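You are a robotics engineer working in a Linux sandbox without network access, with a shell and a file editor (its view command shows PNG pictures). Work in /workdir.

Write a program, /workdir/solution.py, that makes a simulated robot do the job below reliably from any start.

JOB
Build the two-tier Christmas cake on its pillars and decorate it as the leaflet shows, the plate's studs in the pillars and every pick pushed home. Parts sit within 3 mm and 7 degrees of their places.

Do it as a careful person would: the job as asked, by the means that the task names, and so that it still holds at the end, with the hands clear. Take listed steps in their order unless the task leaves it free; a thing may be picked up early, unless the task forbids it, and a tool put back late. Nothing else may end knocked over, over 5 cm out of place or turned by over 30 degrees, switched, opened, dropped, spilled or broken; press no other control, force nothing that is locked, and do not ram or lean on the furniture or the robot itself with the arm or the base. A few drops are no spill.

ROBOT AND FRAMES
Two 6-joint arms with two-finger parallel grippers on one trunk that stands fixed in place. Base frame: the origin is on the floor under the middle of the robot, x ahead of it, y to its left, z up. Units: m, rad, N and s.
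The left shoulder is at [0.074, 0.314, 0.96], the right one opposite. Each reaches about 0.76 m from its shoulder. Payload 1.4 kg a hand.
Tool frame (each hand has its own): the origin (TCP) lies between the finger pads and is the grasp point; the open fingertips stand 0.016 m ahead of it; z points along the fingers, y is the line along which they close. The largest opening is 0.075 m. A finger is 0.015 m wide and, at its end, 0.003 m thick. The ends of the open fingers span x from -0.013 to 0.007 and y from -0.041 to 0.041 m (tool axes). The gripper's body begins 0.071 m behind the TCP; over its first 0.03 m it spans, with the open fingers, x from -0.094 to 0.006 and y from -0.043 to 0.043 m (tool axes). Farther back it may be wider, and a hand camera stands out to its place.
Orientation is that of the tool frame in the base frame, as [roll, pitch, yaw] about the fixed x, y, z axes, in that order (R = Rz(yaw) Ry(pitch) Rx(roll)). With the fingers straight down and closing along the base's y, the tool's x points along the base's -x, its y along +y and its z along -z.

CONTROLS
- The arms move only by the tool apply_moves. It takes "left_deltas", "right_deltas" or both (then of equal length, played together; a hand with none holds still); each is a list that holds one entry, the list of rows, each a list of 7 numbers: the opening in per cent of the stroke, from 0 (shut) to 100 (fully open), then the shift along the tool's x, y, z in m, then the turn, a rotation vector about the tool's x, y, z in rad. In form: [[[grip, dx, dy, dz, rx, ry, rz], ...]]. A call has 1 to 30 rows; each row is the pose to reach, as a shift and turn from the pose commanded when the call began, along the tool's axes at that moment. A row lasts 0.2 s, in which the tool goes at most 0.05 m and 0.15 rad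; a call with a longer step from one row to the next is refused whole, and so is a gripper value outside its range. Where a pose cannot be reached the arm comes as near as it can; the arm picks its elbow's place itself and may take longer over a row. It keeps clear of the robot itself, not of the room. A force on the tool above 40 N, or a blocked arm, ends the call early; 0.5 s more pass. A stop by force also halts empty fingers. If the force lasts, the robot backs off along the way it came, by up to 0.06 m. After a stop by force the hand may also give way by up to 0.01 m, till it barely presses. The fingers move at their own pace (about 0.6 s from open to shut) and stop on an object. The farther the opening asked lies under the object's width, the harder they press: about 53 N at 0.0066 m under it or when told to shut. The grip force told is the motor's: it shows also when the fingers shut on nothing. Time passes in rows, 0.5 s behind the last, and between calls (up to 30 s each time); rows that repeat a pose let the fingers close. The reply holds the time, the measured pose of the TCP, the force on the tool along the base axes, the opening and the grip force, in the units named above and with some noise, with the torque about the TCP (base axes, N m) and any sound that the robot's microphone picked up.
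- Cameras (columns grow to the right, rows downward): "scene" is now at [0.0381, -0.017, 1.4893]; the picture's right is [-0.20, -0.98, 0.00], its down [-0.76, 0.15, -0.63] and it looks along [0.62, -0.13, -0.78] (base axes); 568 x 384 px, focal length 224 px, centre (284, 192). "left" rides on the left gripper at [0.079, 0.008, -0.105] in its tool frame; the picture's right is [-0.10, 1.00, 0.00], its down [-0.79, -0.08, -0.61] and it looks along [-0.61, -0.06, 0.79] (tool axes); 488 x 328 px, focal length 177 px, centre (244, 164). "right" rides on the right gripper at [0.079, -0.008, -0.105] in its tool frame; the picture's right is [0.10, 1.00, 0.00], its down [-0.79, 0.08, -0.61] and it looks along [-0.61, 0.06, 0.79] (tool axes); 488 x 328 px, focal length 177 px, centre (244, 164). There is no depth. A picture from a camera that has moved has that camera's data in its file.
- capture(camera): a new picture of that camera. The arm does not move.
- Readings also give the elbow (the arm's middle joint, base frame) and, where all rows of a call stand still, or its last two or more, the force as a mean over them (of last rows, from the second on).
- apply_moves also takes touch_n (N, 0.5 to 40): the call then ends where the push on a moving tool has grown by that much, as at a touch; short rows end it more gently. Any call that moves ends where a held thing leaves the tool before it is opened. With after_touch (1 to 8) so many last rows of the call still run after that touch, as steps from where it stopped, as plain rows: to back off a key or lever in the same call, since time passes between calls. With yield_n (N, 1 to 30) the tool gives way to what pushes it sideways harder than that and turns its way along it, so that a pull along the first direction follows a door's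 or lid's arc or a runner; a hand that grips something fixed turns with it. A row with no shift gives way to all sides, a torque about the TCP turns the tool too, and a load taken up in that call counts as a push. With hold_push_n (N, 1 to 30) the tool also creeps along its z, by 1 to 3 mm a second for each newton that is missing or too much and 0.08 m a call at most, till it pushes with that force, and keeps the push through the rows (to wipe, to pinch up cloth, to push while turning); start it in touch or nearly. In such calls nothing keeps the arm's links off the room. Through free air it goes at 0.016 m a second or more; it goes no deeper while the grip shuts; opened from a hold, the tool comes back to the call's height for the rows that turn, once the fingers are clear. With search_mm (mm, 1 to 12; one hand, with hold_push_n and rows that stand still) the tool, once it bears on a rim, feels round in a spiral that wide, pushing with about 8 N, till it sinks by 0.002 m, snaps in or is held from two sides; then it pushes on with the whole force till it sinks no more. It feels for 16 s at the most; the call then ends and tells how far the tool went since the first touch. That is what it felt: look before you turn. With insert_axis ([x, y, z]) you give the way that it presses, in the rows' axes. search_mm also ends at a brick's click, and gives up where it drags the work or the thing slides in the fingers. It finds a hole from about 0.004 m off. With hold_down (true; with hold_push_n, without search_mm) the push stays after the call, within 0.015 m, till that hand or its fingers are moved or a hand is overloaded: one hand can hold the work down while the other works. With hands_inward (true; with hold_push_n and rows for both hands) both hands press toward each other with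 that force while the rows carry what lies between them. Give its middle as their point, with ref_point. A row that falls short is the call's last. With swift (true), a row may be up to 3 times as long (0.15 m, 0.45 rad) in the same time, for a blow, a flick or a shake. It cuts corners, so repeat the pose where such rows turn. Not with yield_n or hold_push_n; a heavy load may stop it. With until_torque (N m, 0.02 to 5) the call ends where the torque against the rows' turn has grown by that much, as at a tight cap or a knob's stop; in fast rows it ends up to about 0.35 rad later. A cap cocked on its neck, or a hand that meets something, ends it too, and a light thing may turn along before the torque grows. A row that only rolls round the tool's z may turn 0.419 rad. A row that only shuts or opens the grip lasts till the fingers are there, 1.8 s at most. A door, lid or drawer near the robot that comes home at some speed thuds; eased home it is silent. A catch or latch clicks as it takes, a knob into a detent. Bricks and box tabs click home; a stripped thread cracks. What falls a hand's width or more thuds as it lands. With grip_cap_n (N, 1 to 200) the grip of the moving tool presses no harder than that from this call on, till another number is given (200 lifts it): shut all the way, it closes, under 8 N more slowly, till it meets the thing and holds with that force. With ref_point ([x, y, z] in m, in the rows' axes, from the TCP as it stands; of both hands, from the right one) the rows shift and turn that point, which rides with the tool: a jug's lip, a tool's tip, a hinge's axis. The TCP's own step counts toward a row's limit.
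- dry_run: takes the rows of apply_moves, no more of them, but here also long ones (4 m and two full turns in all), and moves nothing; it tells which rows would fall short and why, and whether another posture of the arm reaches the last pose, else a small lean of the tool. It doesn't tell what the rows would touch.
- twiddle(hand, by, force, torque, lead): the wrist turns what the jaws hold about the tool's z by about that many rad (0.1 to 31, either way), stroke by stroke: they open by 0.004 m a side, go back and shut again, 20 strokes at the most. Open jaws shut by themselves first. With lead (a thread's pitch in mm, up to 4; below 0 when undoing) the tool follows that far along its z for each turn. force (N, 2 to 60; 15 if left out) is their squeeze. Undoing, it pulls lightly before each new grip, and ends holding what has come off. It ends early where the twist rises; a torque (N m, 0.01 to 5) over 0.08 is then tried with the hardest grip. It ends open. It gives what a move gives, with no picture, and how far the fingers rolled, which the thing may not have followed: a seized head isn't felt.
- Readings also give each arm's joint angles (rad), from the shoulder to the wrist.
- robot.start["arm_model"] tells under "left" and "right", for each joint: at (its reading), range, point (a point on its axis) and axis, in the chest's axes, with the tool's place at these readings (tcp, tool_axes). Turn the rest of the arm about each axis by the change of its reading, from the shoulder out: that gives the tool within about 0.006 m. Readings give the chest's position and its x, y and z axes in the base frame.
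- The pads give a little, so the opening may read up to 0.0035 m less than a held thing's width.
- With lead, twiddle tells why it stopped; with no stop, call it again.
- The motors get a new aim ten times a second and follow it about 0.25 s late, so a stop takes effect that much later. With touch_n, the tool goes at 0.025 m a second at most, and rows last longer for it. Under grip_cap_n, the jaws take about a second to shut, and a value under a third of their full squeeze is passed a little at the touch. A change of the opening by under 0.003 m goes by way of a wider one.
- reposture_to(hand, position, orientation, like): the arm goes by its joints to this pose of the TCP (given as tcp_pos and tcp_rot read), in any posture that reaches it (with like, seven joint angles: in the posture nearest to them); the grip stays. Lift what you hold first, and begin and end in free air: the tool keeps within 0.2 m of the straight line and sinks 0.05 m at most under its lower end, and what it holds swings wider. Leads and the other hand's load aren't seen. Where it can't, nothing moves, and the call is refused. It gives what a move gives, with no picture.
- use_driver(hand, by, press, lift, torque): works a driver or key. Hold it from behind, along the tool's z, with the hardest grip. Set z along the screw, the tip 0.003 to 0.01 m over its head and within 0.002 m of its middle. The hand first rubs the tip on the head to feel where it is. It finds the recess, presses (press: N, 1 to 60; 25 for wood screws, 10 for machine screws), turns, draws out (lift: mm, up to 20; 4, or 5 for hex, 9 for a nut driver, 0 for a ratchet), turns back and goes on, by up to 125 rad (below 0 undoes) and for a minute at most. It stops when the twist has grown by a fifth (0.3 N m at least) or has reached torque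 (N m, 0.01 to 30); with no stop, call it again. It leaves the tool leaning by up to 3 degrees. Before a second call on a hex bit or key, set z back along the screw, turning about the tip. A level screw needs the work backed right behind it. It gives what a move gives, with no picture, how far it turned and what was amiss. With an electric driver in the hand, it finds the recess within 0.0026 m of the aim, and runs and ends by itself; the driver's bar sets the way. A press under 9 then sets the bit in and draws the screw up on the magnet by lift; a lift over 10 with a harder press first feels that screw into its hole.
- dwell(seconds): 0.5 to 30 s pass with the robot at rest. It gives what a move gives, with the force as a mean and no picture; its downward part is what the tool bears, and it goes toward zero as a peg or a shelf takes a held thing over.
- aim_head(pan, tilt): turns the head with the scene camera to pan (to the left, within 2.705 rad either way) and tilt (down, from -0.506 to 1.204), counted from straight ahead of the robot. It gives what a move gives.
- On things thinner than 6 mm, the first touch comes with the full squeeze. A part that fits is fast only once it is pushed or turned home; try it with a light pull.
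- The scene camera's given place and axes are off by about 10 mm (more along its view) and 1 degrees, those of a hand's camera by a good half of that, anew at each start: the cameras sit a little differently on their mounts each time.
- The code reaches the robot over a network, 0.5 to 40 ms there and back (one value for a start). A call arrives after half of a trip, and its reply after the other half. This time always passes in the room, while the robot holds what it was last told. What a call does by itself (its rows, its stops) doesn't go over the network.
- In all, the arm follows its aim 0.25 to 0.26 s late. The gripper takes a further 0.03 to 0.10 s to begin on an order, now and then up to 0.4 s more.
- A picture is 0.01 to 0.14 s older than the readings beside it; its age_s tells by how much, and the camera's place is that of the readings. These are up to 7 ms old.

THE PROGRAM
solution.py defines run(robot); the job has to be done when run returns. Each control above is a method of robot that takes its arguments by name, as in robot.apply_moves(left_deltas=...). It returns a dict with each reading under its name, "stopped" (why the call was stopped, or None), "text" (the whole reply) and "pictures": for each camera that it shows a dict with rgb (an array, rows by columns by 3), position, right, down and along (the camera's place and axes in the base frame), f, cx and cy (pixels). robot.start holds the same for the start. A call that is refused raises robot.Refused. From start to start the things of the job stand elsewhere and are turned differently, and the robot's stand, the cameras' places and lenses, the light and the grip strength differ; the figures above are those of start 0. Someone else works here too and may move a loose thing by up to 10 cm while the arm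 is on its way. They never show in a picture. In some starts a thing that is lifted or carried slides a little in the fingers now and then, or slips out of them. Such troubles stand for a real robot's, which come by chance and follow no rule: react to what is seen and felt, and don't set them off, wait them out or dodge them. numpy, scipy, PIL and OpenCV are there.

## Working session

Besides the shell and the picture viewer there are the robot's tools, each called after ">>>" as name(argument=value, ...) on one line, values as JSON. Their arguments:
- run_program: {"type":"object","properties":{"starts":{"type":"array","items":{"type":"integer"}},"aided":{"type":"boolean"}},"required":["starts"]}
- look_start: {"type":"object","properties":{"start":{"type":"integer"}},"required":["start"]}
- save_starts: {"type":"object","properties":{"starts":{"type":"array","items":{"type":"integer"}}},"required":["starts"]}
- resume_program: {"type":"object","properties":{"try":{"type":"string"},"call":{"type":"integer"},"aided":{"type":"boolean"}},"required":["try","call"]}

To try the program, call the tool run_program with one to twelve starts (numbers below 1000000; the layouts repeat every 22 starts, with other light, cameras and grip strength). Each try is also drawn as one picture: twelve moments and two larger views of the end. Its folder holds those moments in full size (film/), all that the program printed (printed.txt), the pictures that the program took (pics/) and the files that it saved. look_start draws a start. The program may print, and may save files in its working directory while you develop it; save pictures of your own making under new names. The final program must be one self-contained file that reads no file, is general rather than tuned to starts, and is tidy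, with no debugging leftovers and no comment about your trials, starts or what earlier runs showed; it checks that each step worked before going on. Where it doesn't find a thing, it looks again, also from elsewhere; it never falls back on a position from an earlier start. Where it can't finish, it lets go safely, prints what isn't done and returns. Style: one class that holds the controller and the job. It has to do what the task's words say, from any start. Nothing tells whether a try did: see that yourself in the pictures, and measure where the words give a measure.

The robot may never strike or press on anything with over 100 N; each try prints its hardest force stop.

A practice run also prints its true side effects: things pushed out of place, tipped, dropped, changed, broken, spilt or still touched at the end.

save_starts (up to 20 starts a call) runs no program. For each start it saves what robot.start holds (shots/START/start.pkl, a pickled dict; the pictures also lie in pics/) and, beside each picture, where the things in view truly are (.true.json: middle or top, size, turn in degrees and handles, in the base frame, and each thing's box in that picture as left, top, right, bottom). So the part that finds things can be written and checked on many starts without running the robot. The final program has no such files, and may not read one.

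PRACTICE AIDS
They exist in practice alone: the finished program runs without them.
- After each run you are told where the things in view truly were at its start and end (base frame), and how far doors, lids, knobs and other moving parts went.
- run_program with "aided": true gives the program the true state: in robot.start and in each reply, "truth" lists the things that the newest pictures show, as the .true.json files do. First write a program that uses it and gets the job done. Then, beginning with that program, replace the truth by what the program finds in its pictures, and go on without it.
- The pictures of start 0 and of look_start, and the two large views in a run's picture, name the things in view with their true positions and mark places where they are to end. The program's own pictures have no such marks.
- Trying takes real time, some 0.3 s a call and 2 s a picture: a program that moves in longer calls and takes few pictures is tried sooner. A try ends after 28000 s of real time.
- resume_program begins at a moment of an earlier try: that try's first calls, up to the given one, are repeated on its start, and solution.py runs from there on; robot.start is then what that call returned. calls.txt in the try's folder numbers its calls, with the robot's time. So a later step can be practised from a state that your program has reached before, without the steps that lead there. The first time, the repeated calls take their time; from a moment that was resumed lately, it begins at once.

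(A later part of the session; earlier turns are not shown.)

```bash
cd /workdir && cat src/c_pictures.py src/d_filter.py
```

```text
# ---------------------------------------------------------------- pictures

def likeness(colour, rgb):
    """How well pixels match one of the colours of the job, from 0 to 1."""
    red, green, blue = np.moveaxis(rgb + 2, -1, 0)
    warm, yellow = (red - green) / (red + green), (green - blue) / (green + blue)
    bright = np.maximum(red, green)
    if colour in ("icing", "white", "board"):
        return ramp(warm, 0.17, 0.12) * ramp(warm, -0.08, -0.04) * ramp(yellow, 0.17, 0.11) * ramp(bright, 55, 80)
    if colour == "red":
        return ramp(warm - 0.5 * yellow, 0.2, 0.32) * ramp(bright, 35, 55)
    if colour == "green":
        return ramp(warm, -0.06, -0.18)
    if colour == "gold":
        return ramp(yellow, 0.34, 0.46) * ramp(warm, 0, 0.05) * ramp(warm, 0.36, 0.3) * ramp(bright, 40, 60)
    if colour == "wood":
        return ramp(yellow - warm, 0.0, 0.04) * ramp(yellow, 0.1, 0.15) * ramp(yellow, 0.5, 0.42) * ramp(warm, 0.04, 0.08)
    return ramp(bright, 190, 150) * ramp(warm, 0.2, 0.13) * ramp(warm, -0.12, -0.06)


def border(colours, inner, outer):
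    """How much pairs of pixels look like the inside and outside of an outline; axis 0 goes with colours."""
    score = ramp(length(inner - outer), 4, 40)
    for colour in set(colours):
        rows = colours == colour
        a, b = inner[rows], outer[rows]
        lighter = (a.sum(-1) + 5) / (b.sum(-1) + 5)
        if colour == "hole":
            score[rows] *= ramp(lighter, 0.97, 0.88) * likeness("icing", b)
        elif colour == "dot":
            score[rows] *= ramp((a[..., 2] + 2) / (a[..., 0] + 2) - (b[..., 2] + 2) / (b[..., 0] + 2), -0.04, -0.15)
        elif colour == "dark":
            score[rows] *= likeness(colour, a) * np.maximum(ramp(lighter, 1.0, 0.85), 1 - likeness(colour, b))
        elif colour == "pin":
            score[rows] *= likeness("white", a) * (1 - likeness("white", b))
        elif colour == "side":
            score[rows] *= likeness("wood", a) * (1 - 0.5 * likeness("wood", b))
        elif colour == "wood":
            score[rows] *= likeness(colour, a) * ramp(lighter, 1.0, 1.15)
        else:
            inside, outside = likeness(colour, a), likeness(colour, b)
            unblurred = likeness(colour, np.maximum(1.5 * a - 0.5 * b, 0)) if colour in ("gold", "green", "red") else 0
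            score[rows] *= np.maximum(inside * (1 - 0.5 * outside), 0.4 * unblurred * (1 - outside))
    return score


def pixels(view, points):
    return points[..., :2] / np.maximum(points[..., 2:], MM) * view.focal + view.centre


def rays(view, uv):
    directions = np.c_[(uv - view.centre) / view.focal, np.ones(len(uv))]
    return directions / length(directions)[:, None]


def sample(view, uv, method=cv2.INTER_CUBIC):
    return cv2.remap(view.image, uv.astype("f4"), None, method, borderMode=cv2.BORDER_REPLICATE)


def in_view(view, uv, margin=3):
    return ((uv > margin) & (uv < np.array(view.image.shape[1::-1]) - 1 - margin)).all(-1)


def cast(directions, scene):
    """Distance and colour of what camera rays meet first; scene lists (solids, pose before the camera)."""
    nearest, colours = np.full(len(directions), np.inf), np.full(len(directions), "", "U8")
    for solids, T in scene:
        eye, local = inverse(T)[:3, 3], directions @ T[:3, :3]
        for body in solids:
            to_middle = body.middle - eye
            along = local @ to_middle
            rows = np.flatnonzero((to_middle @ to_middle - along ** 2 < body.radius ** 2) & (along > -body.radius))
            if len(rows):
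                rate = local[rows] @ body.planes[:, :3].T + 1e-12
                meets = -(body.planes[:, :3] @ eye + body.planes[:, 3]) / rate
                enters = np.where(rate < 0, meets, 0).max(1)
                hit = (enters > 0.03) & (enters < np.minimum(np.where(rate > 0, meets, np.inf).min(1), nearest[rows]))
                nearest[rows[hit]], colours[rows[hit]] = enters[hit], body.colour
    return nearest, colours


def outline(view, solids, T, others):
    """Points along the visible outline of a thing, in its own frame, with their normals in the picture."""
    found = [np.zeros((0, 7))]
    for index, body in enumerate(solids):
        seen = place(T, body.points)
        if not body.traced or seen[:, 2].min() < 5 * MM:
            continue
        uv = pixels(view, seen)
        first = cv2.convexHull(uv.astype("f4"), returnPoints=False)[:, 0]
        second = np.roll(first, -1)
        sides = uv[second] - uv[first]
        spans = length(sides) + 1e-9
        ends = np.r_[0, np.cumsum(spans)]
        count = int(np.clip(ends[-1] / 2.5, 6, 260))
        marks = (np.arange(count) + 0.5) * ends[-1] / count
        k = np.searchsorted(ends, marks) - 1
        share = (marks - ends[k]) / spans[k]
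        near, far = (1 - share) / seen[first[k], 2], share / seen[second[k], 2]
        points = (body.points[first[k]].T * near + body.points[second[k]].T * far) / (near + far)
        depth = np.full(count, abs(cv2.contourArea(uv[first].astype("f4"))) / ends[-1] * 1.5)
        found.append(np.c_[points.T, sides[k, 1] / spans[k], -sides[k, 0] / spans[k], np.full(count, index), depth])
    found = np.vstack(found)
    found = found[in_view(view, pixels(view, place(T, found[:, :3])))]
    seen = place(T, found[:, :3])
    uv, normals, distance = pixels(view, seen), found[:, 3:5], length(seen)
    colours = np.array([solids[int(index)].colour for index in found[:, 5]], "U8")
    probes = np.vstack([rays(view, uv + gap * normals) for gap in (-np.minimum(found[:, 6:], 1.0), 0.1, 1.5)])
    own, shown = (column.reshape(3, -1) for column in cast(probes, [(solids, T)]))
    blocked = cast(probes, others)[0].reshape(3, -1).min(0)
    keep = ((shown[0] == colours) & (shown[1:] != colours).all(0) & (blocked > distance - 6 * MM)
            & (own.min(0) > distance - 25 * MM))
    return Record(points=found[keep, :3], normals=normals[keep], colours=colours[keep], depths=found[keep, 6])


def find_edges(view, uv, line, reach):
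    """The offset along each normal to the best edge within reach, and the trust in it."""
    steps = np.arange(-reach - 3, reach + 3.01, 0.5)
    probes = uv[:, None] + steps[:, None] * line.normals[:, None]
    tangents = line.normals[:, None, ::-1] * [1, -1]
    profile = sum(sample(view, probes + side * tangents) for side in (-0.8, 0, 0.8)) / 3
    slope = length(gaussian_filter1d(profile, 1.3, axis=1, order=1))
    peaks = (slope >= np.roll(slope, 1, 1)) & (slope > np.roll(slope, -1, 1)) & (abs(steps) <= reach)
    fitness = border(line.colours, np.roll(profile, 3, 1), np.roll(profile, -3, 1)) * peaks * in_view(view, probes, 2)
    rows = np.arange(len(uv))
    best = np.clip((fitness * np.exp(-0.5 * (steps / reach) ** 2)).argmax(1), 1, len(steps) - 2)
    before, peak, after = (slope[rows, best + side] for side in (-1, 0, 1))
    fraction = np.clip((before - after) / np.minimum(before - 2 * peak + after, -1e-6), -1, 1)
    return steps[best] + 0.25 * fraction, ramp(fitness[rows, best], 0.03, 0.4)


def pixel_motion(view, T, points):
    """How the pixels of a thing's points move with a twist of the thing."""
    seen = place(T, points)
    lens = np.zeros((len(points), 2, 3))
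    lens[:, 0, 0] = lens[:, 1, 1] = 1
    lens[:, :, 2] = -seen[:, :2] / seen[:, 2:]
    linear = (lens * view.focal / seen[:, 2, None, None]) @ T[:3, :3]
    return np.concatenate([linear, np.cross(points[:, None], linear)], 2)


def rate_moves(view, line, uv, step):
    """How well an outline fits the picture at each of its places uv (points by places), tried step pixels apart."""
    gap = np.clip(np.minimum(step, line.depths), 1.2, 8)[:, None, None] * line.normals[:, None]
    inner, outer = (sample(view, uv + side * gap, cv2.INTER_LINEAR) for side in (-1, 1))
    return (border(line.colours, inner, outer) * in_view(view, uv)).mean(0)


def thinned(line, count):
    rows = np.random.default_rng(0).permutation(len(line.points))[:count]
    return Record(**{key: column[rows] for key, column in vars(line).items()})


def scan(view, pieces, level, reach):
    """The best rating and shift of pieces (solids, pose before the camera) moved up to reach along the axes level."""
    lines = [outline(view, solids, T, []) for solids, T in pieces]
    for line, (_, T) in zip(lines, pieces):
        line.points = place(T, line.points)
    line = Record(**{key: np.concatenate([vars(line)[key] for line in lines]) for key in vars(lines[0])})
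    if len(line.points) < 8:
        return 0.0, np.zeros(2)
    line = thinned(line, 80)
    step = np.clip(np.median(line.depths) / 2, 1.5, 5)
    count = int(reach * view.focal / line.points[:, 2].mean() / step) + 1
    marks = np.linspace(-reach, reach, 2 * min(count, 25) + 1)
    shifts = np.array(list(product(marks, marks)))
    ratings = rate_moves(view, line, pixels(view, line.points[:, None] + shifts @ level.T), step)
    return ratings.max(), shifts[ratings.argmax()]


def search_outline(view, line, T, spread):
    """The likeliest twist of a thing under a wide prior, by repeated sampling about the best guesses."""
    random = np.random.default_rng(0)
    line, root = thinned(line, 90), np.linalg.cholesky(spread)
    uv, motion = pixels(view, place(T, line.points)), pixel_motion(view, T, line.points)
    guesses = random.normal(size=(2000, 6)) * 1.3
    for _ in range(5):
        moves = (motion @ root @ guesses.T).transpose(0, 2, 1)
        scatter = np.median((moves * line.normals[:, None]).sum(2).std(1))
        fitness = rate_moves(view, line, uv[:, None] + moves, 0.6 * scatter) - 0.008 * (guesses ** 2).sum(1)
        best = guesses[np.argsort(-fitness)[:15]]
        noise = random.multivariate_normal(np.zeros(6), 0.5 * np.cov(best.T), 600)
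        guesses = np.vstack([best, best[random.integers(15, size=600)] + noise])
    return root @ best[:4].mean(0)


def fit_outline(view, solids, T, others, spread):
    """Fits a thing expected at T before the camera, with the twist covariance spread, to the picture."""
    line = outline(view, solids, T, others)
    if len(line.points) < 8:
        return None
    across = np.einsum("ni,nij->nj", line.normals, pixel_motion(view, T, line.points))
    unsure = np.percentile(np.sqrt(((across @ spread) * across).sum(1)), 80)
    twist = np.r_[search_outline(view, line, T, spread) if unsure > 1.3 else np.zeros(6), 0.0]
    prior = np.zeros((7, 7))
    prior[:6, :6], prior[6, 6] = np.linalg.inv(spread), 1 / 0.15 ** 2  # the last unknown is the blur's bias
    for reach in (4.0, 2.5, 2.0) if unsure > 1.3 else (2.5, 2.0):
        guess = T @ from_twist(twist)
        if unsure > 1.3:
            line = outline(view, solids, guess, others)
            if len(line.points) < 8:
                return None
        uv = pixels(view, place(guess, line.points))
        offsets, trust = find_edges(view, uv, line, reach)
        slopes = np.einsum("ni,nij->nj", line.normals, pixel_motion(view, guess, line.points))
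        slopes = np.c_[slopes, np.ones(len(uv))]
        measured = offsets + slopes[:, :6] @ twist[:6]
        for scale in (reach / 2, reach / 3, reach / 4, reach / 4):
            misses = measured - slopes @ twist
            weights = trust / (1 + (misses / scale) ** 2) ** 1.5 / 0.5 ** 2
            information = slopes.T @ (slopes * weights[:, None])
            twist = np.linalg.solve(information + prior, slopes.T @ (weights * measured))
    agrees = (trust * (abs(measured - slopes @ twist) < 0.8))[~np.isin(line.colours, ("pin", "dot"))]
    if len(agrees) < 8:
        return None
    after = np.linalg.inv(np.linalg.inv(information + prior)[:6, :6])
    return Record(information=after - prior[:6, :6], pull=after @ twist[:6], twist=twist[:6], support=agrees.mean(),
                  count=len(agrees), surprise=np.sqrt(twist[:6] @ prior[:6, :6] @ twist[:6]))


class Trouble(Exception):
    """A step did not go as it should."""


class CakeBuilder:
    """The estimate of the scene, the control of the arms and the job."""

    def __init__(self, robot):
        self.robot = robot
        self.things, self.seated = {}, {}
        self.lost = self.cradled = self.table_edge = None
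        self.covariance = np.zeros((0, 0))
        self.arms = {hand: self.make_arm(hand) for hand in HANDS}
        self.add("head", None, pose(), np.zeros(6))
        self.add("scene camera", "head", pose(), spread((8, 8, 12), 1.0))
        for hand, arm in self.arms.items():
            self.add(hand + " arm", None, pose(), np.r_[JOINT_ERROR, JOINT_PLAY])
            self.things[hand + " arm"].hand = hand
            self.add(hand, hand + " arm", pose((-MM, 0, -4 * MM)), spread(2.5, 0.3))
            self.add(hand + " camera", hand, arm.mount, spread((4, 4, 6.5), 0.45))
        self.take_reading(robot.start)

    # ------------------------------------------------------------ arms

    def make_arm(self, hand):
        start = self.robot.start
        model, chest = start["arm_model"][hand], pose(start["chest position"], np.transpose(start["chest axes"]))
        axes = np.array(model["axis"])[JOINTS] @ chest[:3, :3].T
        tool = pose(model["tcp"], Rotation.from_matrix(np.transpose(model["tool_axes"])).as_matrix())
        read = self.read_pose(start, hand)
        return Record(home=np.array(model["at"])[JOINTS], limits=np.array(model["range"])[JOINTS], tool=chest @ tool,
                      points=place(chest, np.array(model["point"])[JOINTS]), axes=axes / length(axes)[:, None],
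                      mount=inverse(read) @ self.camera_pose(start["pictures"][hand]), command=read, grip=100.0,
                      joints=np.array(start[hand + "_joint angles"])[JOINTS], errors=np.zeros(12), opening=None,
                      bias=np.zeros(6), sense=np.zeros(6), push=np.zeros(3), load=None)

    @staticmethod
    def read_pose(reply, hand):
        return pose(reply[hand + "_tcp_pos"], Rotation.from_euler("xyz", reply[hand + "_tcp_rot"]).as_matrix())

    @staticmethod
    def camera_pose(picture):
        axes = np.c_[picture["right"], picture["down"], picture["along"]]
        return pose(picture["position"], Rotation.from_matrix(axes).as_matrix())

    def chain(self, hand, joints):
        """The tool's pose at these joint angles, and each joint's point and axis."""
        arm, T, points, axes = self.arms[hand], np.eye(4), [], []
        for point, axis, angle in zip(arm.points, arm.axes, joints - arm.home):
            points.append(place(T, point))
            axes.append(T[:3, :3] @ axis)
            R = rotation(axis * angle)
            T = T @ pose(point - R @ point, R)
        return T @ arm.tool, np.array(points), np.array(axes)

    def solve(self, hand, goal, joints, error=0.0):
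        """Joint angles near the given ones that, off by error, bring the tool to goal, and the distance left."""
        limits = self.arms[hand].limits
        for _ in range(40):
            T, points, axes = self.chain(hand, joints + error)
            miss = np.r_[goal[:3, 3] - T[:3, 3], 0.3 * rotation_vector(goal @ inverse(T))]
            if length(miss) < 1e-5:
                break
            slopes = np.vstack([np.cross(axes, T[:3, 3] - points).T, 0.3 * axes.T])
            step = np.linalg.solve(slopes.T @ slopes + 1e-5 * np.eye(6), slopes.T @ miss)
            joints = np.clip(joints + step * min(1, 0.4 / abs(step).max()), *limits.T)
        return joints, length(miss)

    def joint_error(self, hand):
        return self.arms[hand].errors.reshape(2, 6).sum(0)

    def true_chain(self, hand):
        return self.chain(hand, self.arms[hand].joints + self.joint_error(hand))

    def take_reading(self, reply):
        self.reading = reply
        for hand, arm in self.arms.items():
            joints = np.array(reply[hand + "_joint angles"])[JOINTS]
            self.note_joints(hand, (joints + self.solve(hand, self.read_pose(reply, hand), joints)[0]) / 2)
            if reply[hand + "_opening"] != arm.opening:
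                arm.opening = reply[hand + "_opening"]
                self.things[hand].solids = hand_solids(round(arm.opening / MM, 1))

    def note_joints(self, hand, joints):
        """Follows the arm's readings; the play in a joint is drawn anew as far as that joint has moved."""
        arm = self.arms[hand]
        kept = np.exp(-np.maximum(abs(joints - arm.joints) - 0.001, 0) / 0.02)
        arm.joints = joints
        arm.errors[6:] *= kept
        rows = self.things[hand + " arm"].rows[6:]
        self.covariance[rows] *= kept[:, None]
        self.covariance[:, rows] *= kept
        self.covariance[rows, rows] += (1 - kept ** 2) * JOINT_PLAY ** 2

    # ------------------------------------------------------------ the filter

    def add(self, name, parent, T, sigmas, solids=()):
        rows = len(self.covariance) + np.arange(len(sigmas))
        self.covariance = np.pad(self.covariance, (0, len(sigmas)))
        self.things[name] = Record(rows=rows, solids=solids, hand=None, error=MODEL_ERROR)
        self.reset(name, parent, T, sigmas)

    def reset(self, name, parent, T, sigmas):
        """Forgets what was known of a thing and takes it to be at T on parent."""
        thing = self.things[name]
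        thing.parent, thing.T = parent, T
        self.covariance[thing.rows] = self.covariance[:, thing.rows] = 0
        self.loosen(name, sigmas)

    def loosen(self, name, sigmas, frame=None):
        """Grows less sure of a thing's pose; sigmas go by its own axes or by those of another frame."""
        rows = self.things[name].rows
        root = np.diag(sigmas) if frame is None else adjoint(inverse(self.world(name)) @ frame) * sigmas
        self.covariance[np.ix_(rows, rows)] += root @ root.T

    def world(self, name):
        if name is None:
            return np.eye(4)
        thing = self.things[name]
        return self.true_chain(thing.hand)[0] if thing.hand else self.world(thing.parent) @ thing.T

    def sensitivity(self, name):
        """How a thing's twist in the base frame depends on the filter's state."""
        if name is None:
            return np.zeros((6, len(self.covariance)))
        thing = self.things[name]
        slopes = self.sensitivity(thing.parent)
        if thing.hand:
            _, points, axes = self.true_chain(thing.hand)
            slopes[:, thing.rows] = np.tile(np.vstack([np.cross(points, axes).T, axes.T]), 2)
        else:
            slopes[:, thing.rows] = adjoint(self.world(name))
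        return slopes

    def relative(self, name, other):
        """How a thing's twist against another, in its own frame, depends on the filter's state."""
        return adjoint(inverse(self.world(name))) @ (self.sensitivity(name) - self.sensitivity(other))

    def attach(self, name, parent):
        """From now on the thing moves with parent."""
        thing = self.things[name]
        change = np.eye(len(self.covariance))
        change[thing.rows] = self.relative(name, parent)
        self.covariance = change @ self.covariance @ change.T
        thing.parent, thing.T = parent, inverse(self.world(parent)) @ self.world(name)

    def doubt(self, name, other):
        """The covariance of a thing's twist against another.

        The outline of a small thing says little about its distance or its lean, as any flaw of its model mimics them.
        """
        slopes, thing = self.relative(name, other), self.things[name]
        sight = (inverse(self.world(name)) @ self.world(other))[:3, 3]
        vague = np.block([[np.outer(sight, sight), np.zeros((3, 3))], [np.zeros((3, 3)), np.eye(3)]])
        flaw = VAGUE.get(kind_of(name), 0) if other.endswith("camera") else 0
        return slopes @ self.covariance @ slopes.T + np.diag(thing.error ** 2) + flaw ** 2 * vague

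    def correct(self, name, other, information, pull):
        """Takes in a measurement of a thing's twist against another, given in information form."""
        before = self.doubt(name, other)
        after = np.linalg.inv(np.linalg.inv(before) + information)
        gain = self.covariance @ self.relative(name, other).T @ np.linalg.inv(before)
        self.covariance -= gain @ (before - after) @ gain.T
        self.covariance = (self.covariance + self.covariance.T) / 2
        step = gain @ after @ pull
        for thing in self.things.values():
            if thing.hand:
                self.arms[thing.hand].errors += step[thing.rows]
            else:
                thing.T = thing.T @ from_twist(step[thing.rows])

    def constrain(self, name, other, T, sigmas):
        """Takes in that a thing lies at T on another."""
        twist = to_twist(inverse(self.world(name)) @ self.world(other) @ T)
        self.correct(name, other, np.diag(sigmas ** -2.0), twist / sigmas ** 2)

    def family(self, name):
        """A thing and all that it carries."""
        return [name] + [kin for other, thing in self.things.items() if thing.parent == name for kin in self.family(other)]

    # ------------------------------------------------------------ seeing

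    def picture(self, camera):
        return self.make_view(camera, self.robot.capture(camera=camera)["pictures"][camera])

    def make_view(self, camera, picture):
        T = self.camera_pose(picture)
        if camera == "scene":
            self.things["head"].T = T
        else:
            arm = self.arms[camera]
            self.note_joints(camera, self.solve(camera, T @ inverse(arm.mount), arm.joints)[0])
        return Record(camera=camera + " camera", image=picture["rgb"].astype("f4"), focal=picture["f"],
                      centre=np.array([picture["cx"], picture["cy"]]) - 0.5)

    def fit(self, view, name):
        """Fits a thing's outline about its expected pose; None if it should not show in this view."""
        to_camera = inverse(self.world(view.camera))
        others = [(thing.solids, to_camera @ self.world(other)) for other, thing in self.things.items()
                  if other != name and thing.solids]
        return fit_outline(view, self.things[name].solids, to_camera @ self.world(name), others,
                           self.doubt(name, view.camera))

    def observe(self, view, name, support):
        """True if the thing was found and taken in, False if it is missing, None if it cannot be told."""
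        result = self.fit(view, name)
        if result is None:
            return None
        if result.support < support or result.surprise > 7:
            return False
        self.correct(name, view.camera, result.information, result.pull)
        return True

    def search(self, view, name, guesses, reach):
        """Looks for a standing thing within reach of the guessed poses and takes it in if it is there."""
        thing, to_camera, kin = self.things[name], inverse(self.world(view.camera)), self.family(name)
        carried = [(self.things[other].solids, inverse(self.world(name)) @ self.world(other)) for other in kin[1:]]
        marks = [body for body in thing.solids if body.colour in ("hole", "dot")]
        saved = self.covariance.copy(), thing.T

        def ranked(solids, guesses, reach):
            rows = []
            for T in guesses:
                pieces = [(bodies, to_camera @ T @ own) for bodies, own in [(solids, np.eye(4)), *carried]]
                rating, shift = scan(view, pieces, to_camera[:3, :2], reach)
                rows.append((rating, shifted(T, [*shift, 0])))
            return sorted(rows, key=lambda row: -row[0])

        def tried(T):
            self.reset(name, None, T, spread((6, 6, 0.2), (0.05, 0.05, 5)))
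            return self.fit(view, name) or Record(support=0)

        free = [row for row in ranked(thing.solids, guesses, reach)
                if self.gap(place(row[1], [0.01 * UP]), (*kin, "table")) > 0.03]
        if not free:
            return False
        T = max(free[:4], key=lambda row: row[0] + tried(row[1]).support)[1]
        result = tried(T)
        if result.support and len(marks) > 1:
            turns = [T @ from_twist(result.twist) @ pose(turn=turn * DEG * UP) for turn in range(-60, 60, 3)]
            result = tried(upright(T[:3, 3], yaw_of(ranked(marks, turns, 1.5 * MM)[0][1])))
        if result.support < 0.6:
            self.covariance, thing.T = saved
            return False
        self.loosen(name, spread((50, 50, 0), (0, 0, 10)))
        self.correct(name, view.camera, result.information, result.pull)
        return True

    def align(self, view):
        """Brings a camera roughly into line with all that stands before it, taken as one body."""
        to_camera = inverse(self.world(view.camera))
        roots = [name for name in STANDING if self.things[name].parent is None]
        nearest = min(roots, key=lambda name: length((to_camera @ self.world(name))[:3, 3] - (0, 0, 0.2)))
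        solids = [moved(body, inverse(self.world(nearest)) @ self.world(name))
                  for root in roots for name in self.family(root) for body in self.things[name].solids]
        others = [(self.things[name].solids, to_camera @ self.world(name)) for hand in HANDS for name in self.family(hand)]
        result = fit_outline(view, solids, to_camera @ self.world(nearest), others, 1.5 * self.doubt(nearest, view.camera))
        self.notes += ' ALL:%d/%.2f/%.1f' % (result.count, result.support, result.surprise) if result else ''
        if result and result.support > 0.4:
            self.correct(nearest, view.camera, result.information / 60, result.pull / 60)

    def take_in(self, view):
        """Fits all things to a picture, the clear ones first; tells for those in view whether they were found."""
        hand, found = view.camera.split()[0], {}
        if hand in HANDS and self.arms[hand].opening > 0.01:
            self.observe(view, hand, 0.6)
        self.align(view)
        names = [*STANDING, *([OTHER[hand]] if hand in HANDS else []), *BLOCK_HOLES]
        for support in (0.7, 0.5):
            found.update({name: self.observe(view, name, support) for name in names})
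            names = [name for name in names if found[name] is False]
        return found

    def reconsider(self, name, views):
        """Tries whether all views agree on a thing some way off its expected pose; if not, nothing changes."""
        covariance, poses = self.covariance.copy(), [thing.T for thing in self.things.values()]
        errors = [arm.errors.copy() for arm in self.arms.values()]
        self.loosen(name, spread(3.5, 4))
        if all(self.observe(view, name, 0.6) for view in views):
            return True
        self.covariance = covariance
        for thing, T in zip(self.things.values(), poses):
            thing.T = T
        for arm, old in zip(self.arms.values(), errors):
            arm.errors = old
        return False

    def look(self, *cameras):
        """Takes a picture with each camera; tells which things were found in any of them."""
        views = [self.picture(camera) for camera in cameras]
        results = [self.take_in(view) for view in views]
        found = {name for result in results for name in result if result[name]}
        for name in filter(None, (arm.load for arm in self.arms.values())):
            if any(result[name] is False for result in results) and self.reconsider(name, views):
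                found.add(name)
        return found
```

```bash
cd /workdir && cat src/e_motion.py src/f_survey.py src/g_job.py
```

```text
    # ------------------------------------------------------------ moving

    def reach(self, hand, goal):
        """Motor angles that put the hand truly at goal, and about how much farther the arm could go there."""
        arm = self.arms[hand]
        flange = goal @ inverse(self.things[hand].T)
        outward = place(flange, (0, 0, -0.19)) - arm.points[0]
        if length(outward) > 0.62:
            return None, -1.0
        near = np.array([-np.arctan2(outward[1], outward[0]), 0.6, 1.5, 0.2, np.pi / 2, 0])
        motors, miss = self.solve(hand, flange, near, self.joint_error(hand))
        if miss > 1e-4:
            return None, -1.0
        _, shoulder, elbow, wrist, *_ = self.chain(hand, motors)[1]
        stretch = length(elbow - shoulder) + length(wrist - elbow) - length(wrist - shoulder)
        return motors, min(stretch, 0.1 * (abs(arm.limits.T - motors).min() - 0.03))

    def joints_for(self, hand, goal, spare=8 * MM):
        motors, left = self.reach(hand, goal)
        return motors if left > spare else None

    def hand_at(self, hand, motors):
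        return self.chain(hand, motors + self.joint_error(hand))[0] @ self.things[hand].T

    def command(self, tracks, **options):
        """Sends each hand's list of poses as rows."""
        rows, before = [], [self.arms[hand].command for hand in tracks]
        for poses in zip(*tracks.values()):
            steps = np.array([to_twist(inverse(A) @ B) for A, B in zip(before, poses)])
            count = int(max(length(steps[:, :3]).max() / 0.048, length(steps[:, 3:]).max() / 0.14)) + 1
            rows += [[A @ from_twist(step * (k + 1) / count) for A, step in zip(before, steps)] for k in range(count)]
            before = poses
        for first in range(0, len(rows), 30):
            deltas = {}
            for hand, poses in zip(tracks, zip(*rows[first:first + 30])):
                arm = self.arms[hand]
                deltas[hand + "_deltas"] = [[[arm.grip, *to_twist(inverse(arm.command) @ T).tolist()] for T in poses]]
                arm.command = poses[-1]
            self.take_reading(self.robot.apply_moves(**deltas, **options))
            if self.reading["stopped"]:
                for hand in tracks:
                    self.arms[hand].command = self.chain(hand, self.arms[hand].joints)[0]
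                raise Trouble(f"the robot was stopped: {self.reading['stopped']}")

    def leading(self, hand, path):
        """Poses that lead the soft joints along path, against their sag, their friction and the hand's push."""
        arm, poses = self.arms[hand], []
        old_lead = self.solve(hand, arm.command, arm.joints)[0] - arm.joints
        shares = np.r_[eased(6), np.ones(len(path))]
        for joints, step, share in zip(path, np.diff([arm.joints, *path], axis=0), shares):
            T, points, axes = self.chain(hand, joints)
            arm.sense = np.clip(arm.sense + step / 0.001, -1, 1)
            lead = arm.bias + arm.sense * JOINT_FRICTION + np.cross(axes, T[:3, 3] - points) @ arm.push / JOINT_STIFFNESS
            poses.append(self.chain(hand, joints + share * lead + (1 - share) * old_lead)[0])
        return poses + poses[-1:] * 3

    def follow(self, paths, learn=0.7):
        """Takes the motors along their paths and learns a share of what they fall short by."""
        self.command({hand: self.leading(hand, path) for hand, path in paths.items()})
        for hand, path in paths.items():
            arm = self.arms[hand]
            arm.bias = np.clip(arm.bias + learn * (path[-1] - arm.joints), -MOST_BIAS, MOST_BIAS)

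    def track(self, hand, poses):
        """Motor angles that take the hand truly through poses."""
        path, near = [], self.arms[hand].joints
        for T in poses:
            near, miss = self.solve(hand, T @ inverse(self.things[hand].T), near, self.joint_error(hand))
            if miss > 3 * MM:
                raise Trouble(f"the {hand} hand cannot reach that far")
            path.append(near)
        return path

    def slide(self, hand, goal, step=0.015, learn=0.7):
        """Moves straight to goal; returns how far the hand stays from it."""
        self.follow({hand: self.track(hand, between(self.world(hand), goal, step))}, learn)
        return goal[:3, 3] - self.world(hand)[:3, 3]

    def creep(self, goals, step=1.5 * MM, way=-UP, most=7 * MM, point=(0, 0, 0), gain=0.5):
        """Takes a point of each hand along way to its goal in steps that each correct the last.

        False if a hand is held back by more than most.
        """
        def lead(hand):
            return way @ (self.arms[hand].command - self.world(hand))[:3, 3]

        first = {hand: lead(hand) for hand in goals}
        left = np.mean([way @ (place(goal, point) - place(self.world(hand), point)) for hand, goal in goals.items()])
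        marks = np.linspace(left, 0, max(int(abs(left) / step), 2) + 2)
        for mark, next_mark in zip(marks, marks[1:]):
            rows = {}
            for hand, goal in goals.items():
                here, sent = self.world(hand), self.arms[hand].command
                miss = place(goal, point) - mark * way - place(here, point)
                axes = rotation(0.6 * gain * rotation_vector(goal @ inverse(here))) @ sent[:3, :3]
                rows[hand] = [pose(place(sent, point) + (mark - next_mark) * way + gain * miss - axes @ point, axes)]
            self.command(rows)
            if any(lead(hand) - first[hand] > most for hand in goals):
                return False
        return True

    def set_grip(self, hand, opening, force=None):
        """Opens or shuts the fingers to a width in m."""
        arm = self.arms[hand]
        arm.grip = float(np.clip(opening / 0.075 * 100, 0, 100))
        self.command({hand: [arm.command] * (8 if force else 2)}, **({"grip_cap_n": force} if force else {}))

    # ------------------------------------------------------------ keeping clear

    def gap(self, points, skip, most=0.04):
        for name, thing in self.things.items():
            if thing.solids and name not in skip:
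                most = distance_to(thing.solids, place(inverse(self.world(name)), points), most)
        return most

    def hand_points(self, hand, loaded=True):
        arm = self.arms[hand]
        points = hand_skin(round(arm.opening / MM))
        if arm.load and loaded:
            return np.vstack([points, place(self.things[arm.load].T, part_skin(kind_of(arm.load)))])
        return points

    def room(self, hand, T, skip=()):
        """The free room round a hand and its load if the hand were at T."""
        return self.gap(place(T, self.hand_points(hand)), (hand, self.arms[hand].load, *skip))

    def raised(self, hand, T, height):
        """Motor angles for the hand above T, drawn toward the shoulder as far as that needs."""
        inward = (self.arms[hand].points[0] - T[:3, 3]) * [1, 1, 0]
        for pull in np.arange(0, 0.2, 0.02):
            joints = self.joints_for(hand, shifted(T, max(height - T[2, 3], 0) * UP + pull * inward / length(inward)))
            if joints is not None:
                return joints
        return None

    def way(self, hand, corners):
        path = []
        for first, second in zip(corners, corners[1:]):
            span = length((self.hand_at(hand, second) - self.hand_at(hand, first))[:3, 3])
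            span = max(span, 0.3 * abs(second - first).max())
            if span > MM or second is corners[-1]:
                path += [first + share * (second - first) for share in eased(6 + int(span / 0.028))]
        return path

    def route(self, hand, goal, skip):
        """Motor angles along the lowest way to goal that keeps clear of everything, or None."""
        start, end, here = self.arms[hand].joints, self.joints_for(hand, goal, 2 * MM), self.world(hand)
        if end is None:
            raise Trouble(f"the {hand} hand cannot reach that far")
        ends = [(T[:3, 3], self.room(hand, T, skip=skip) - 3 * MM) for T in (here, goal)]
        best = Record(path=None, lack=0.015)
        for height in (None, 0.9, 0.94, 0.98, 1.02, 1.06, 1.1, 1.15):
            via = [self.raised(hand, T, height) for T in (here, goal)] if height else []
            if any(joints is None for joints in via):
                continue
            path, lack = self.way(hand, [start, *via, end]), 0
            for T in (self.hand_at(hand, joints) for joints in path):
                wanted = min(0.03, *(room + 0.2 * length(T[:3, 3] - point) for point, room in ends))
                lack = max(lack, wanted - self.room(hand, T, skip=skip))
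                if lack > best.lack:
                    break
            if lack < best.lack:
                best = Record(path=path, lack=lack)
            if lack <= 0:
                break
        return best.path

    def apart(self, hand, T, other_pose):
        """The room between a hand at T and the other hand at other_pose."""
        return distance_to(hand_solids(60), place(inverse(other_pose) @ T, self.hand_points(hand)), 0.06)

    def travel(self, hand, goal, first=True):
        """Goes to goal on a clear way; a hand that goes first has the other one make room for it."""
        other = OTHER[hand]
        path = self.route(hand, goal, HANDS if first else ())
        if path is None:
            raise Trouble(f"there is no clear way for the {hand} hand")
        if first and min(self.apart(hand, self.hand_at(hand, joints), self.world(other)) for joints in path) < 0.04:
            self.park(other)
        self.follow({hand: path})

    def outward(self, hand, point):
        """The bearing of a point from the arm's base."""
        x, y, _ = point - self.arms[hand].points[0]
        return np.arctan2(y, x)

    def park(self, hand):
        side = SIDE[hand]
        T = pose((0.3, 0.52 * side, 1.04), hand_axes(0.7 * side, 25 * DEG))
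        if length((T - self.world(hand))[:3, 3]) > 0.04:
            self.travel(hand, T, False)

    def watch(self, hand, point, busy=()):
        """Brings a hand's camera to look across at point, clear of the other hand's poses listed in busy."""
        side, mount = SIDE[hand], self.things[hand + " camera"].T[:3, 3]
        for distance, tilt, swing in product((0.22, 0.26, 0.3, 0.36), (30, 38, 46, 54), (40, 25, 10)):
            bearing, rise = self.outward(hand, point) - side * swing * DEG, (72 - tilt) * DEG
            axes = hand_axes(bearing + side * 30 * DEG, tilt * DEG)
            T = pose(point + distance * polar(-np.cos(rise), bearing, np.sin(rise)) - axes @ mount, axes)
            if (self.joints_for(hand, T) is not None and self.room(hand, T) > 0.03
                    and all(self.apart(hand, T, B) > 0.045 for B in busy)):
                return self.travel(hand, T, False)
        return self.park(hand)

    # ------------------------------------------------------------ finding things

    def furnish(self):
        """Enters the things of the job, as yet far off the table."""
        self.add("table", None, pose(TABLE_Z * UP), np.zeros(6), furniture(0.25))
        for count, name in enumerate(STANDING):
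            self.add(name, None, pose((2 + count, 0, TABLE_Z + STANDING[name] * MM)), np.zeros(6), MODELS[name])
        for name, (x, y, z, yaw) in BLOCK_HOLES.items():
            self.add(name, "block", upright(np.array([x, y, z]) * MM, yaw * DEG), spread((0.7, 0.7, 0.3), (1, 1, 2)),
                     MODELS[kind_of(name)])

    def locate(self, view, name):
        """Finds a standing thing where it was, else near there, else anywhere on the table."""
        T = self.world(name)
        if self.observe(view, name, 0.75):
            return True
        turns = np.arange(-180, 180, 15) * DEG if name == "block" else np.zeros(1)
        near = [T @ pose(turn=turn * UP) for turn in turns if abs(turn) < 65 * DEG]
        anywhere = [upright((x, y, T[2, 3]), turn) for x in (0.47, 0.69) for y in np.arange(-0.44, 0.45, 0.22) for turn in turns]
        return self.search(view, name, near, 0.115) or self.search(view, name, anywhere, 0.115)

    def survey(self):
        """With the arms out of the way, finds all that stands on the table; the head turns for what is missing."""
        for hand in HANDS:
            self.park(hand)
        missing = [name for name in STANDING if self.things[name].parent is None]
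        for pan, tilt in ((0, 0.9), (0.35, 1.0), (-0.35, 1.0), (0, 0.7)):
            self.take_reading(self.robot.aim_head(pan=pan, tilt=tilt))
            view = self.picture("scene")
            missing = [name for name in missing if not self.locate(view, name)]
            if not missing:
                return self.measure_edge(view)
        raise Trouble(f"the {missing[0]} cannot be found")

    def measure_edge(self, view):
        """Finds the table's near edge on the right, where the picture grows lighter from the floor to the top."""
        xs = np.arange(0.2, 0.46, 0.004)
        grid = np.array([[(x, y, TABLE_Z) for x in xs] for y in np.linspace(-0.35, -0.05, 21)])
        light = np.median(sample(view, pixels(view, place(inverse(self.world(view.camera)), grid)))[..., 0], axis=0)
        self.table_edge = xs[gaussian_filter1d(light, 1.5, order=1).argmax()]
        self.things["table"].solids = furniture(self.table_edge - 0.02)

    def see(self, names, *cameras):
        """Looks, twice if need be, and insists on finding the named things."""
        for _ in range(2):
            found = self.look(*cameras)
            names = [name for name in names if name not in found]
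            if not names:
                return
            for name in names:
                self.loosen(name, spread(4, 5) if self.things[name].parent else spread((5, 5, 0.5), (0, 0, 3)))
        raise Trouble(f"the {names[0]} is not seen where it should be")

    # ------------------------------------------------------------ parts that one hand takes

    def hardship(self, hand, T, rise, opening, skip, wanted=0.01):
        """What it costs that the hand at T, and rise above it, is short of room or of reach."""
        spare = min(self.reach(hand, shifted(T, z * UP))[1] for z in {0, rise})
        if spare < 4 * MM:
            return np.inf
        points = hand_skin(round(opening / MM))
        room = min(self.gap(place(backed(T, back), points), (*skip, *HANDS)) for back in ((0, 0.02, 0.04) if rise else (0,)))
        return np.inf if room < MM else 40 * max(wanted - room, 0) + 40 * max(0.02 - spare, 0)

    def askew(self, hand, T):
        """How far the hand's camera side is turned from facing the arm's base."""
        x, y, _ = T[:3, 1]
        return abs(wrap(np.arctan2(-x, y) - self.outward(hand, T[:3, 3])))

    def grasps(self, name):
        """The ways to hold a part: hand, grasp (in the part's frame) and cost."""
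        kind, thing = KINDS[kind_of(name)], self.things[name]
        if thing.parent in HANDS:
            return [(thing.parent, inverse(thing.T), 0.0)]
        found = []
        for hand, tilt, (turn, point) in product(HANDS, np.arange(15, 71, 5) * DEG, kind.holds):
            axes = hand_axes(turn * DEG, tilt)
            grasp = pose((point - axes @ kind.pad) * MM, axes)
            askew = self.askew(hand, self.world(name) @ grasp)
            if askew < 65 * DEG:
                found.append((hand, grasp, tilt + 0.7 * askew ** 2))
        return found

    def plan(self, names, carrier, seat):
        """The best part, hand, grasp and turn of the seat for filling a seat on carrier."""
        kind, base, options, known = KINDS[kind_of(names[0])], self.world(carrier), [], {}
        seats = [seat @ pose(turn=spin * DEG * UP) for spin in range(0, 360, kind.period)]
        for name in names:
            for (hand, grasp, cost), turned_seat in product(self.grasps(name), seats):
                askew = self.askew(hand, base @ turned_seat @ grasp)
                if askew < 65 * DEG:
                    options.append(Record(name=name, hand=hand, grasp=grasp, carrier=carrier, seat=turned_seat,
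                                          cost=cost + 0.7 * askew ** 2))
        best = Record(cost=np.inf)
        for option in sorted(options, key=lambda option: option.cost):
            ends = [(self.world(option.name), kind.draw + 15), (base @ option.seat, kind.pin + 20)]
            if self.things[option.name].parent in HANDS:
                ends = [(shifted(base @ option.seat, 5 * MM * UP), kind.pin + 12)]
            for T, rise in ends:
                if option.cost < best.cost:
                    key = option.hand, (T @ option.grasp).round(4).tobytes()
                    if key not in known:
                        known[key] = self.hardship(option.hand, T @ option.grasp, rise * MM, kind.opening * MM, [option.name])
                    option.cost += known[key]
            best = min(best, option, key=lambda option: option.cost)
        if best.cost == np.inf:
            raise Trouble(f"no hand can take the {kind_of(names[0])} to its place")
        return best

    def grips(self, hand, name):
        least, most = KINDS[kind_of(name)].width
        return least * MM < self.arms[hand].opening < most * MM

    def take(self, plan):
        """Shuts the fingers on a part. A fiddly one is watched from the side, too."""
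        name, hand, kind = plan.name, plan.hand, KINDS[kind_of(plan.name)]
        cameras = (hand, OTHER[hand]) if kind.snug else (hand,)

        def goal(back):
            self.see([name], *cameras)
            return backed(self.world(name) @ plan.grasp, back)

        if self.world(name)[1, 3] * SIDE[hand] < 0:
            self.park(OTHER[hand])
        self.set_grip(hand, kind.opening * MM)
        grasp = self.world(name) @ plan.grasp
        self.travel(hand, backed(grasp, 0.07))
        if kind.snug:
            self.watch(OTHER[hand], self.world(name)[:3, 3], [grasp, backed(grasp, 0.07), shifted(grasp, 0.04 * UP)])
        self.slide(hand, goal(0.035))
        self.slide(hand, goal(0.015))
        if kind.snug:
            self.set_grip(hand, kind.snug * MM)
        grasp = goal(0)
        way = (grasp - backed(grasp, 1))[:3, 3]
        for _ in range(3):
            if not self.creep({hand: grasp}, 2.5 * MM, way / length(way)):
                raise Trouble(f"the fingers do not get round the {name}")
            grasp = goal(0)
            self.say('at grasp', to_twist(inverse(grasp) @ self.world(hand)) * [1e3, 1e3, 1e3, 57, 57, 57])
            if length((grasp - self.world(hand))[:3, 3]) < 1.8 * MM:
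                break
        self.set_grip(hand, 0, kind.force)
        self.loosen(name, spread(0.7, (1.5, 1.5, 5)))
        if not self.grips(hand, name):
            raise Trouble(f"the fingers have shut to {self.arms[hand].opening / MM:.0f} mm on the {name}")
        self.attach(name, hand)
        self.arms[hand].load = name
        self.look(*cameras)
        return cameras

    def lift(self, plan, cameras):
        self.slide(plan.hand, shifted(self.world(plan.hand), (KINDS[kind_of(plan.name)].draw + 15) * MM * UP), 0.006)
        self.slacken(plan.hand, 1)
        self.see([plan.name], *cameras)
        self.say('in hand', self.arms[plan.hand].opening * 1e3, to_twist(plan.grasp @ self.things[plan.name].T) * [1e3, 1e3, 1e3, 57, 57, 57], self.truth_of(plan.name))

    def slacken(self, hand, amount):
        """Allows for the load having slid or swung between the pads."""
        self.loosen(self.arms[hand].load, amount * spread((1, 0.2, 1), (0.7, 2.5, 0.7)), self.world(hand))

    def tip(self, plan):
        """How far the end of a part's pin is beside its hole and over the hole's mouth, in mm."""
        T = inverse(self.world(plan.carrier) @ plan.seat) @ self.world(plan.name)
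        x, y, z = place(T, -KINDS[kind_of(plan.name)].pin * MM * UP) / MM
        return np.hypot(x, y), z

    def see_tip(self, plan):
        self.slacken(plan.hand, 0.3)
        self.see([plan.name, plan.carrier], plan.hand, OTHER[plan.hand])
        self.say('tip', place(inverse(self.world(plan.carrier) @ plan.seat) @ self.world(plan.name), -KINDS[kind_of(plan.name)].pin * MM * UP) * 1e3, 'lean', rotation_vector(inverse(self.world(plan.carrier) @ plan.seat) @ self.world(plan.name)) / DEG, self.reading[plan.hand + '_force'], self.truth_of(plan.name))
        return self.tip(plan)

    def over_hole(self, plan, height, ahead=0.0):
        """The hand's pose with the end of the pin at height over the hole and ahead of it, in mm."""
        T = self.world(plan.carrier) @ plan.seat @ pose((height + KINDS[kind_of(plan.name)].pin) * MM * UP)
        T = T @ inverse(self.things[plan.name].T)
        return shifted(T, ahead * MM * np.cross(T[:3, 1], UP))

    def lower(self, plan, height, step, most, ahead=0.0):
        end = place(self.things[plan.name].T, -KINDS[kind_of(plan.name)].pin * MM * UP)
        return self.creep({plan.hand: self.over_hole(plan, height, ahead)}, step * MM, most=most * MM, point=end)

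    def watch_hole(self, plan):
        busy = [self.over_hole(plan, height) for height in (-KINDS[kind_of(plan.name)].pin, 20)]
        self.watch(OTHER[plan.hand], place(self.world(plan.carrier) @ plan.seat, 0.02 * UP), busy)

    def enter(self, plan):
        """Sets the end of the pin in its hole. Later tries vary the aim along the hand's own line of sight."""
        self.travel(plan.hand, self.over_hole(plan, 20))
        self.watch_hole(plan)
        self.slacken(plan.hand, 1)
        for ahead in (0, 0, -2, 2, -4, 4):
            self.see_tip(plan)
            self.slide(plan.hand, self.over_hole(plan, 14, ahead))
            self.see_tip(plan)
            self.lower(plan, 6, 1.5, 7, ahead)
            if self.see_tip(plan)[0] > 2 and not ahead:
                self.lower(plan, 4, 0.6, 7)
                self.see_tip(plan)
            for most in (9, 4):
                free = self.lower(plan, -6, 1.5, most, ahead)
                self.loosen(plan.carrier, YIELDING)
                beside, over = self.see_tip(plan)
                if over < -3.2 and beside < 5:
                    return
                if not free:
                    break
            self.slide(plan.hand, self.over_hole(plan, 20))
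            self.loosen(plan.carrier, YIELDING)
            self.slacken(plan.hand, 2)
        raise Trouble(f"the {plan.name} does not find its hole")

    def press(self, plan):
        """Pushes a part home, as far as the fingers stay clear of what carries it, and lets go."""
        name, hand, carrier, pin = plan.name, plan.hand, plan.carrier, KINDS[kind_of(plan.name)].pin
        for _ in range(3):
            T = inverse(self.world(carrier)) @ self.over_hole(plan, -pin)
            depth = pin + distance_to(self.things[carrier].solids, place(T, self.hand_points(hand, False)), MM) / MM
            self.lower(plan, -depth, 3, 14)
            self.loosen(carrier, YIELDING)
            self.loosen(name, spread((0, 0, 1.2), 0))
            if self.see_tip(plan)[1] < 1.8 - depth:
                break
        self.release(hand, carrier)
        self.loosen(carrier, YIELDING)
        self.see([name], hand, OTHER[hand])
        self.tell(name, to_twist(inverse(plan.seat) @ self.things[name].T) * [1e3, 1e3, 1e3, 57, 57, 57], self.truth_of(name))
        self.confirm(name, carrier, plan.seat)

    def release(self, hand, carrier):
        """Leaves the load on carrier and backs off."""
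        name = self.arms[hand].load
        self.attach(name, carrier)
        self.arms[hand].load = None
        self.set_grip(hand, KINDS[kind_of(name)].opening * MM)
        self.slide(hand, backed(self.world(hand), 0.04))
        self.loosen(name, spread((0.7, 0.7, 2), 1.5))

    def confirm(self, name, carrier, seat):
        """Takes a part as seated if that is how it is seen."""
        off = inverse(self.world(carrier) @ seat) @ self.world(name)
        if length(off[:2, 3]) > 3 * MM or off[2, 3] > 2.2 * MM or lean_of(off) > 6 * DEG:
            raise Trouble(f"the {name} is not home")
        self.seated[name] = seat
        self.constrain(name, carrier, seat @ pose(turn=yaw_of(off) * UP), spread(0.5, (0.7, 0.7, 20)))

    def fill(self, kind, carrier, seat):
        """Puts a part of a kind into a seat; one that has left the block goes before the others."""
        names = [name for name in self.things if kind_of(name) == kind and name not in self.seated]
        names = [name for name in names if self.things[name].parent != "block"] or names
        plan = self.plan(names, carrier, seat)
        self.tell(plan.name, plan.hand, 'tilt %.0f cost %.2f' % (180 - lean_of(plan.grasp) / DEG, plan.cost), self.reading['time'])
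        beside, over = self.tip(plan)
        begun = beside < 4 and over < -3.2
        cameras = None if self.arms[plan.hand].load else self.take(plan)
        if begun:
            yaw, period = yaw_of(inverse(self.world(carrier) @ seat) @ self.world(plan.name)), KINDS[kind].period * DEG
            plan.seat = seat @ pose(turn=(yaw - wrap(yaw, period)) * UP)
            self.watch_hole(plan)
        else:
            if cameras:
                self.lift(plan, cameras)
                plan = self.plan([plan.name], carrier, seat)
            self.enter(plan)
        self.press(plan)
```

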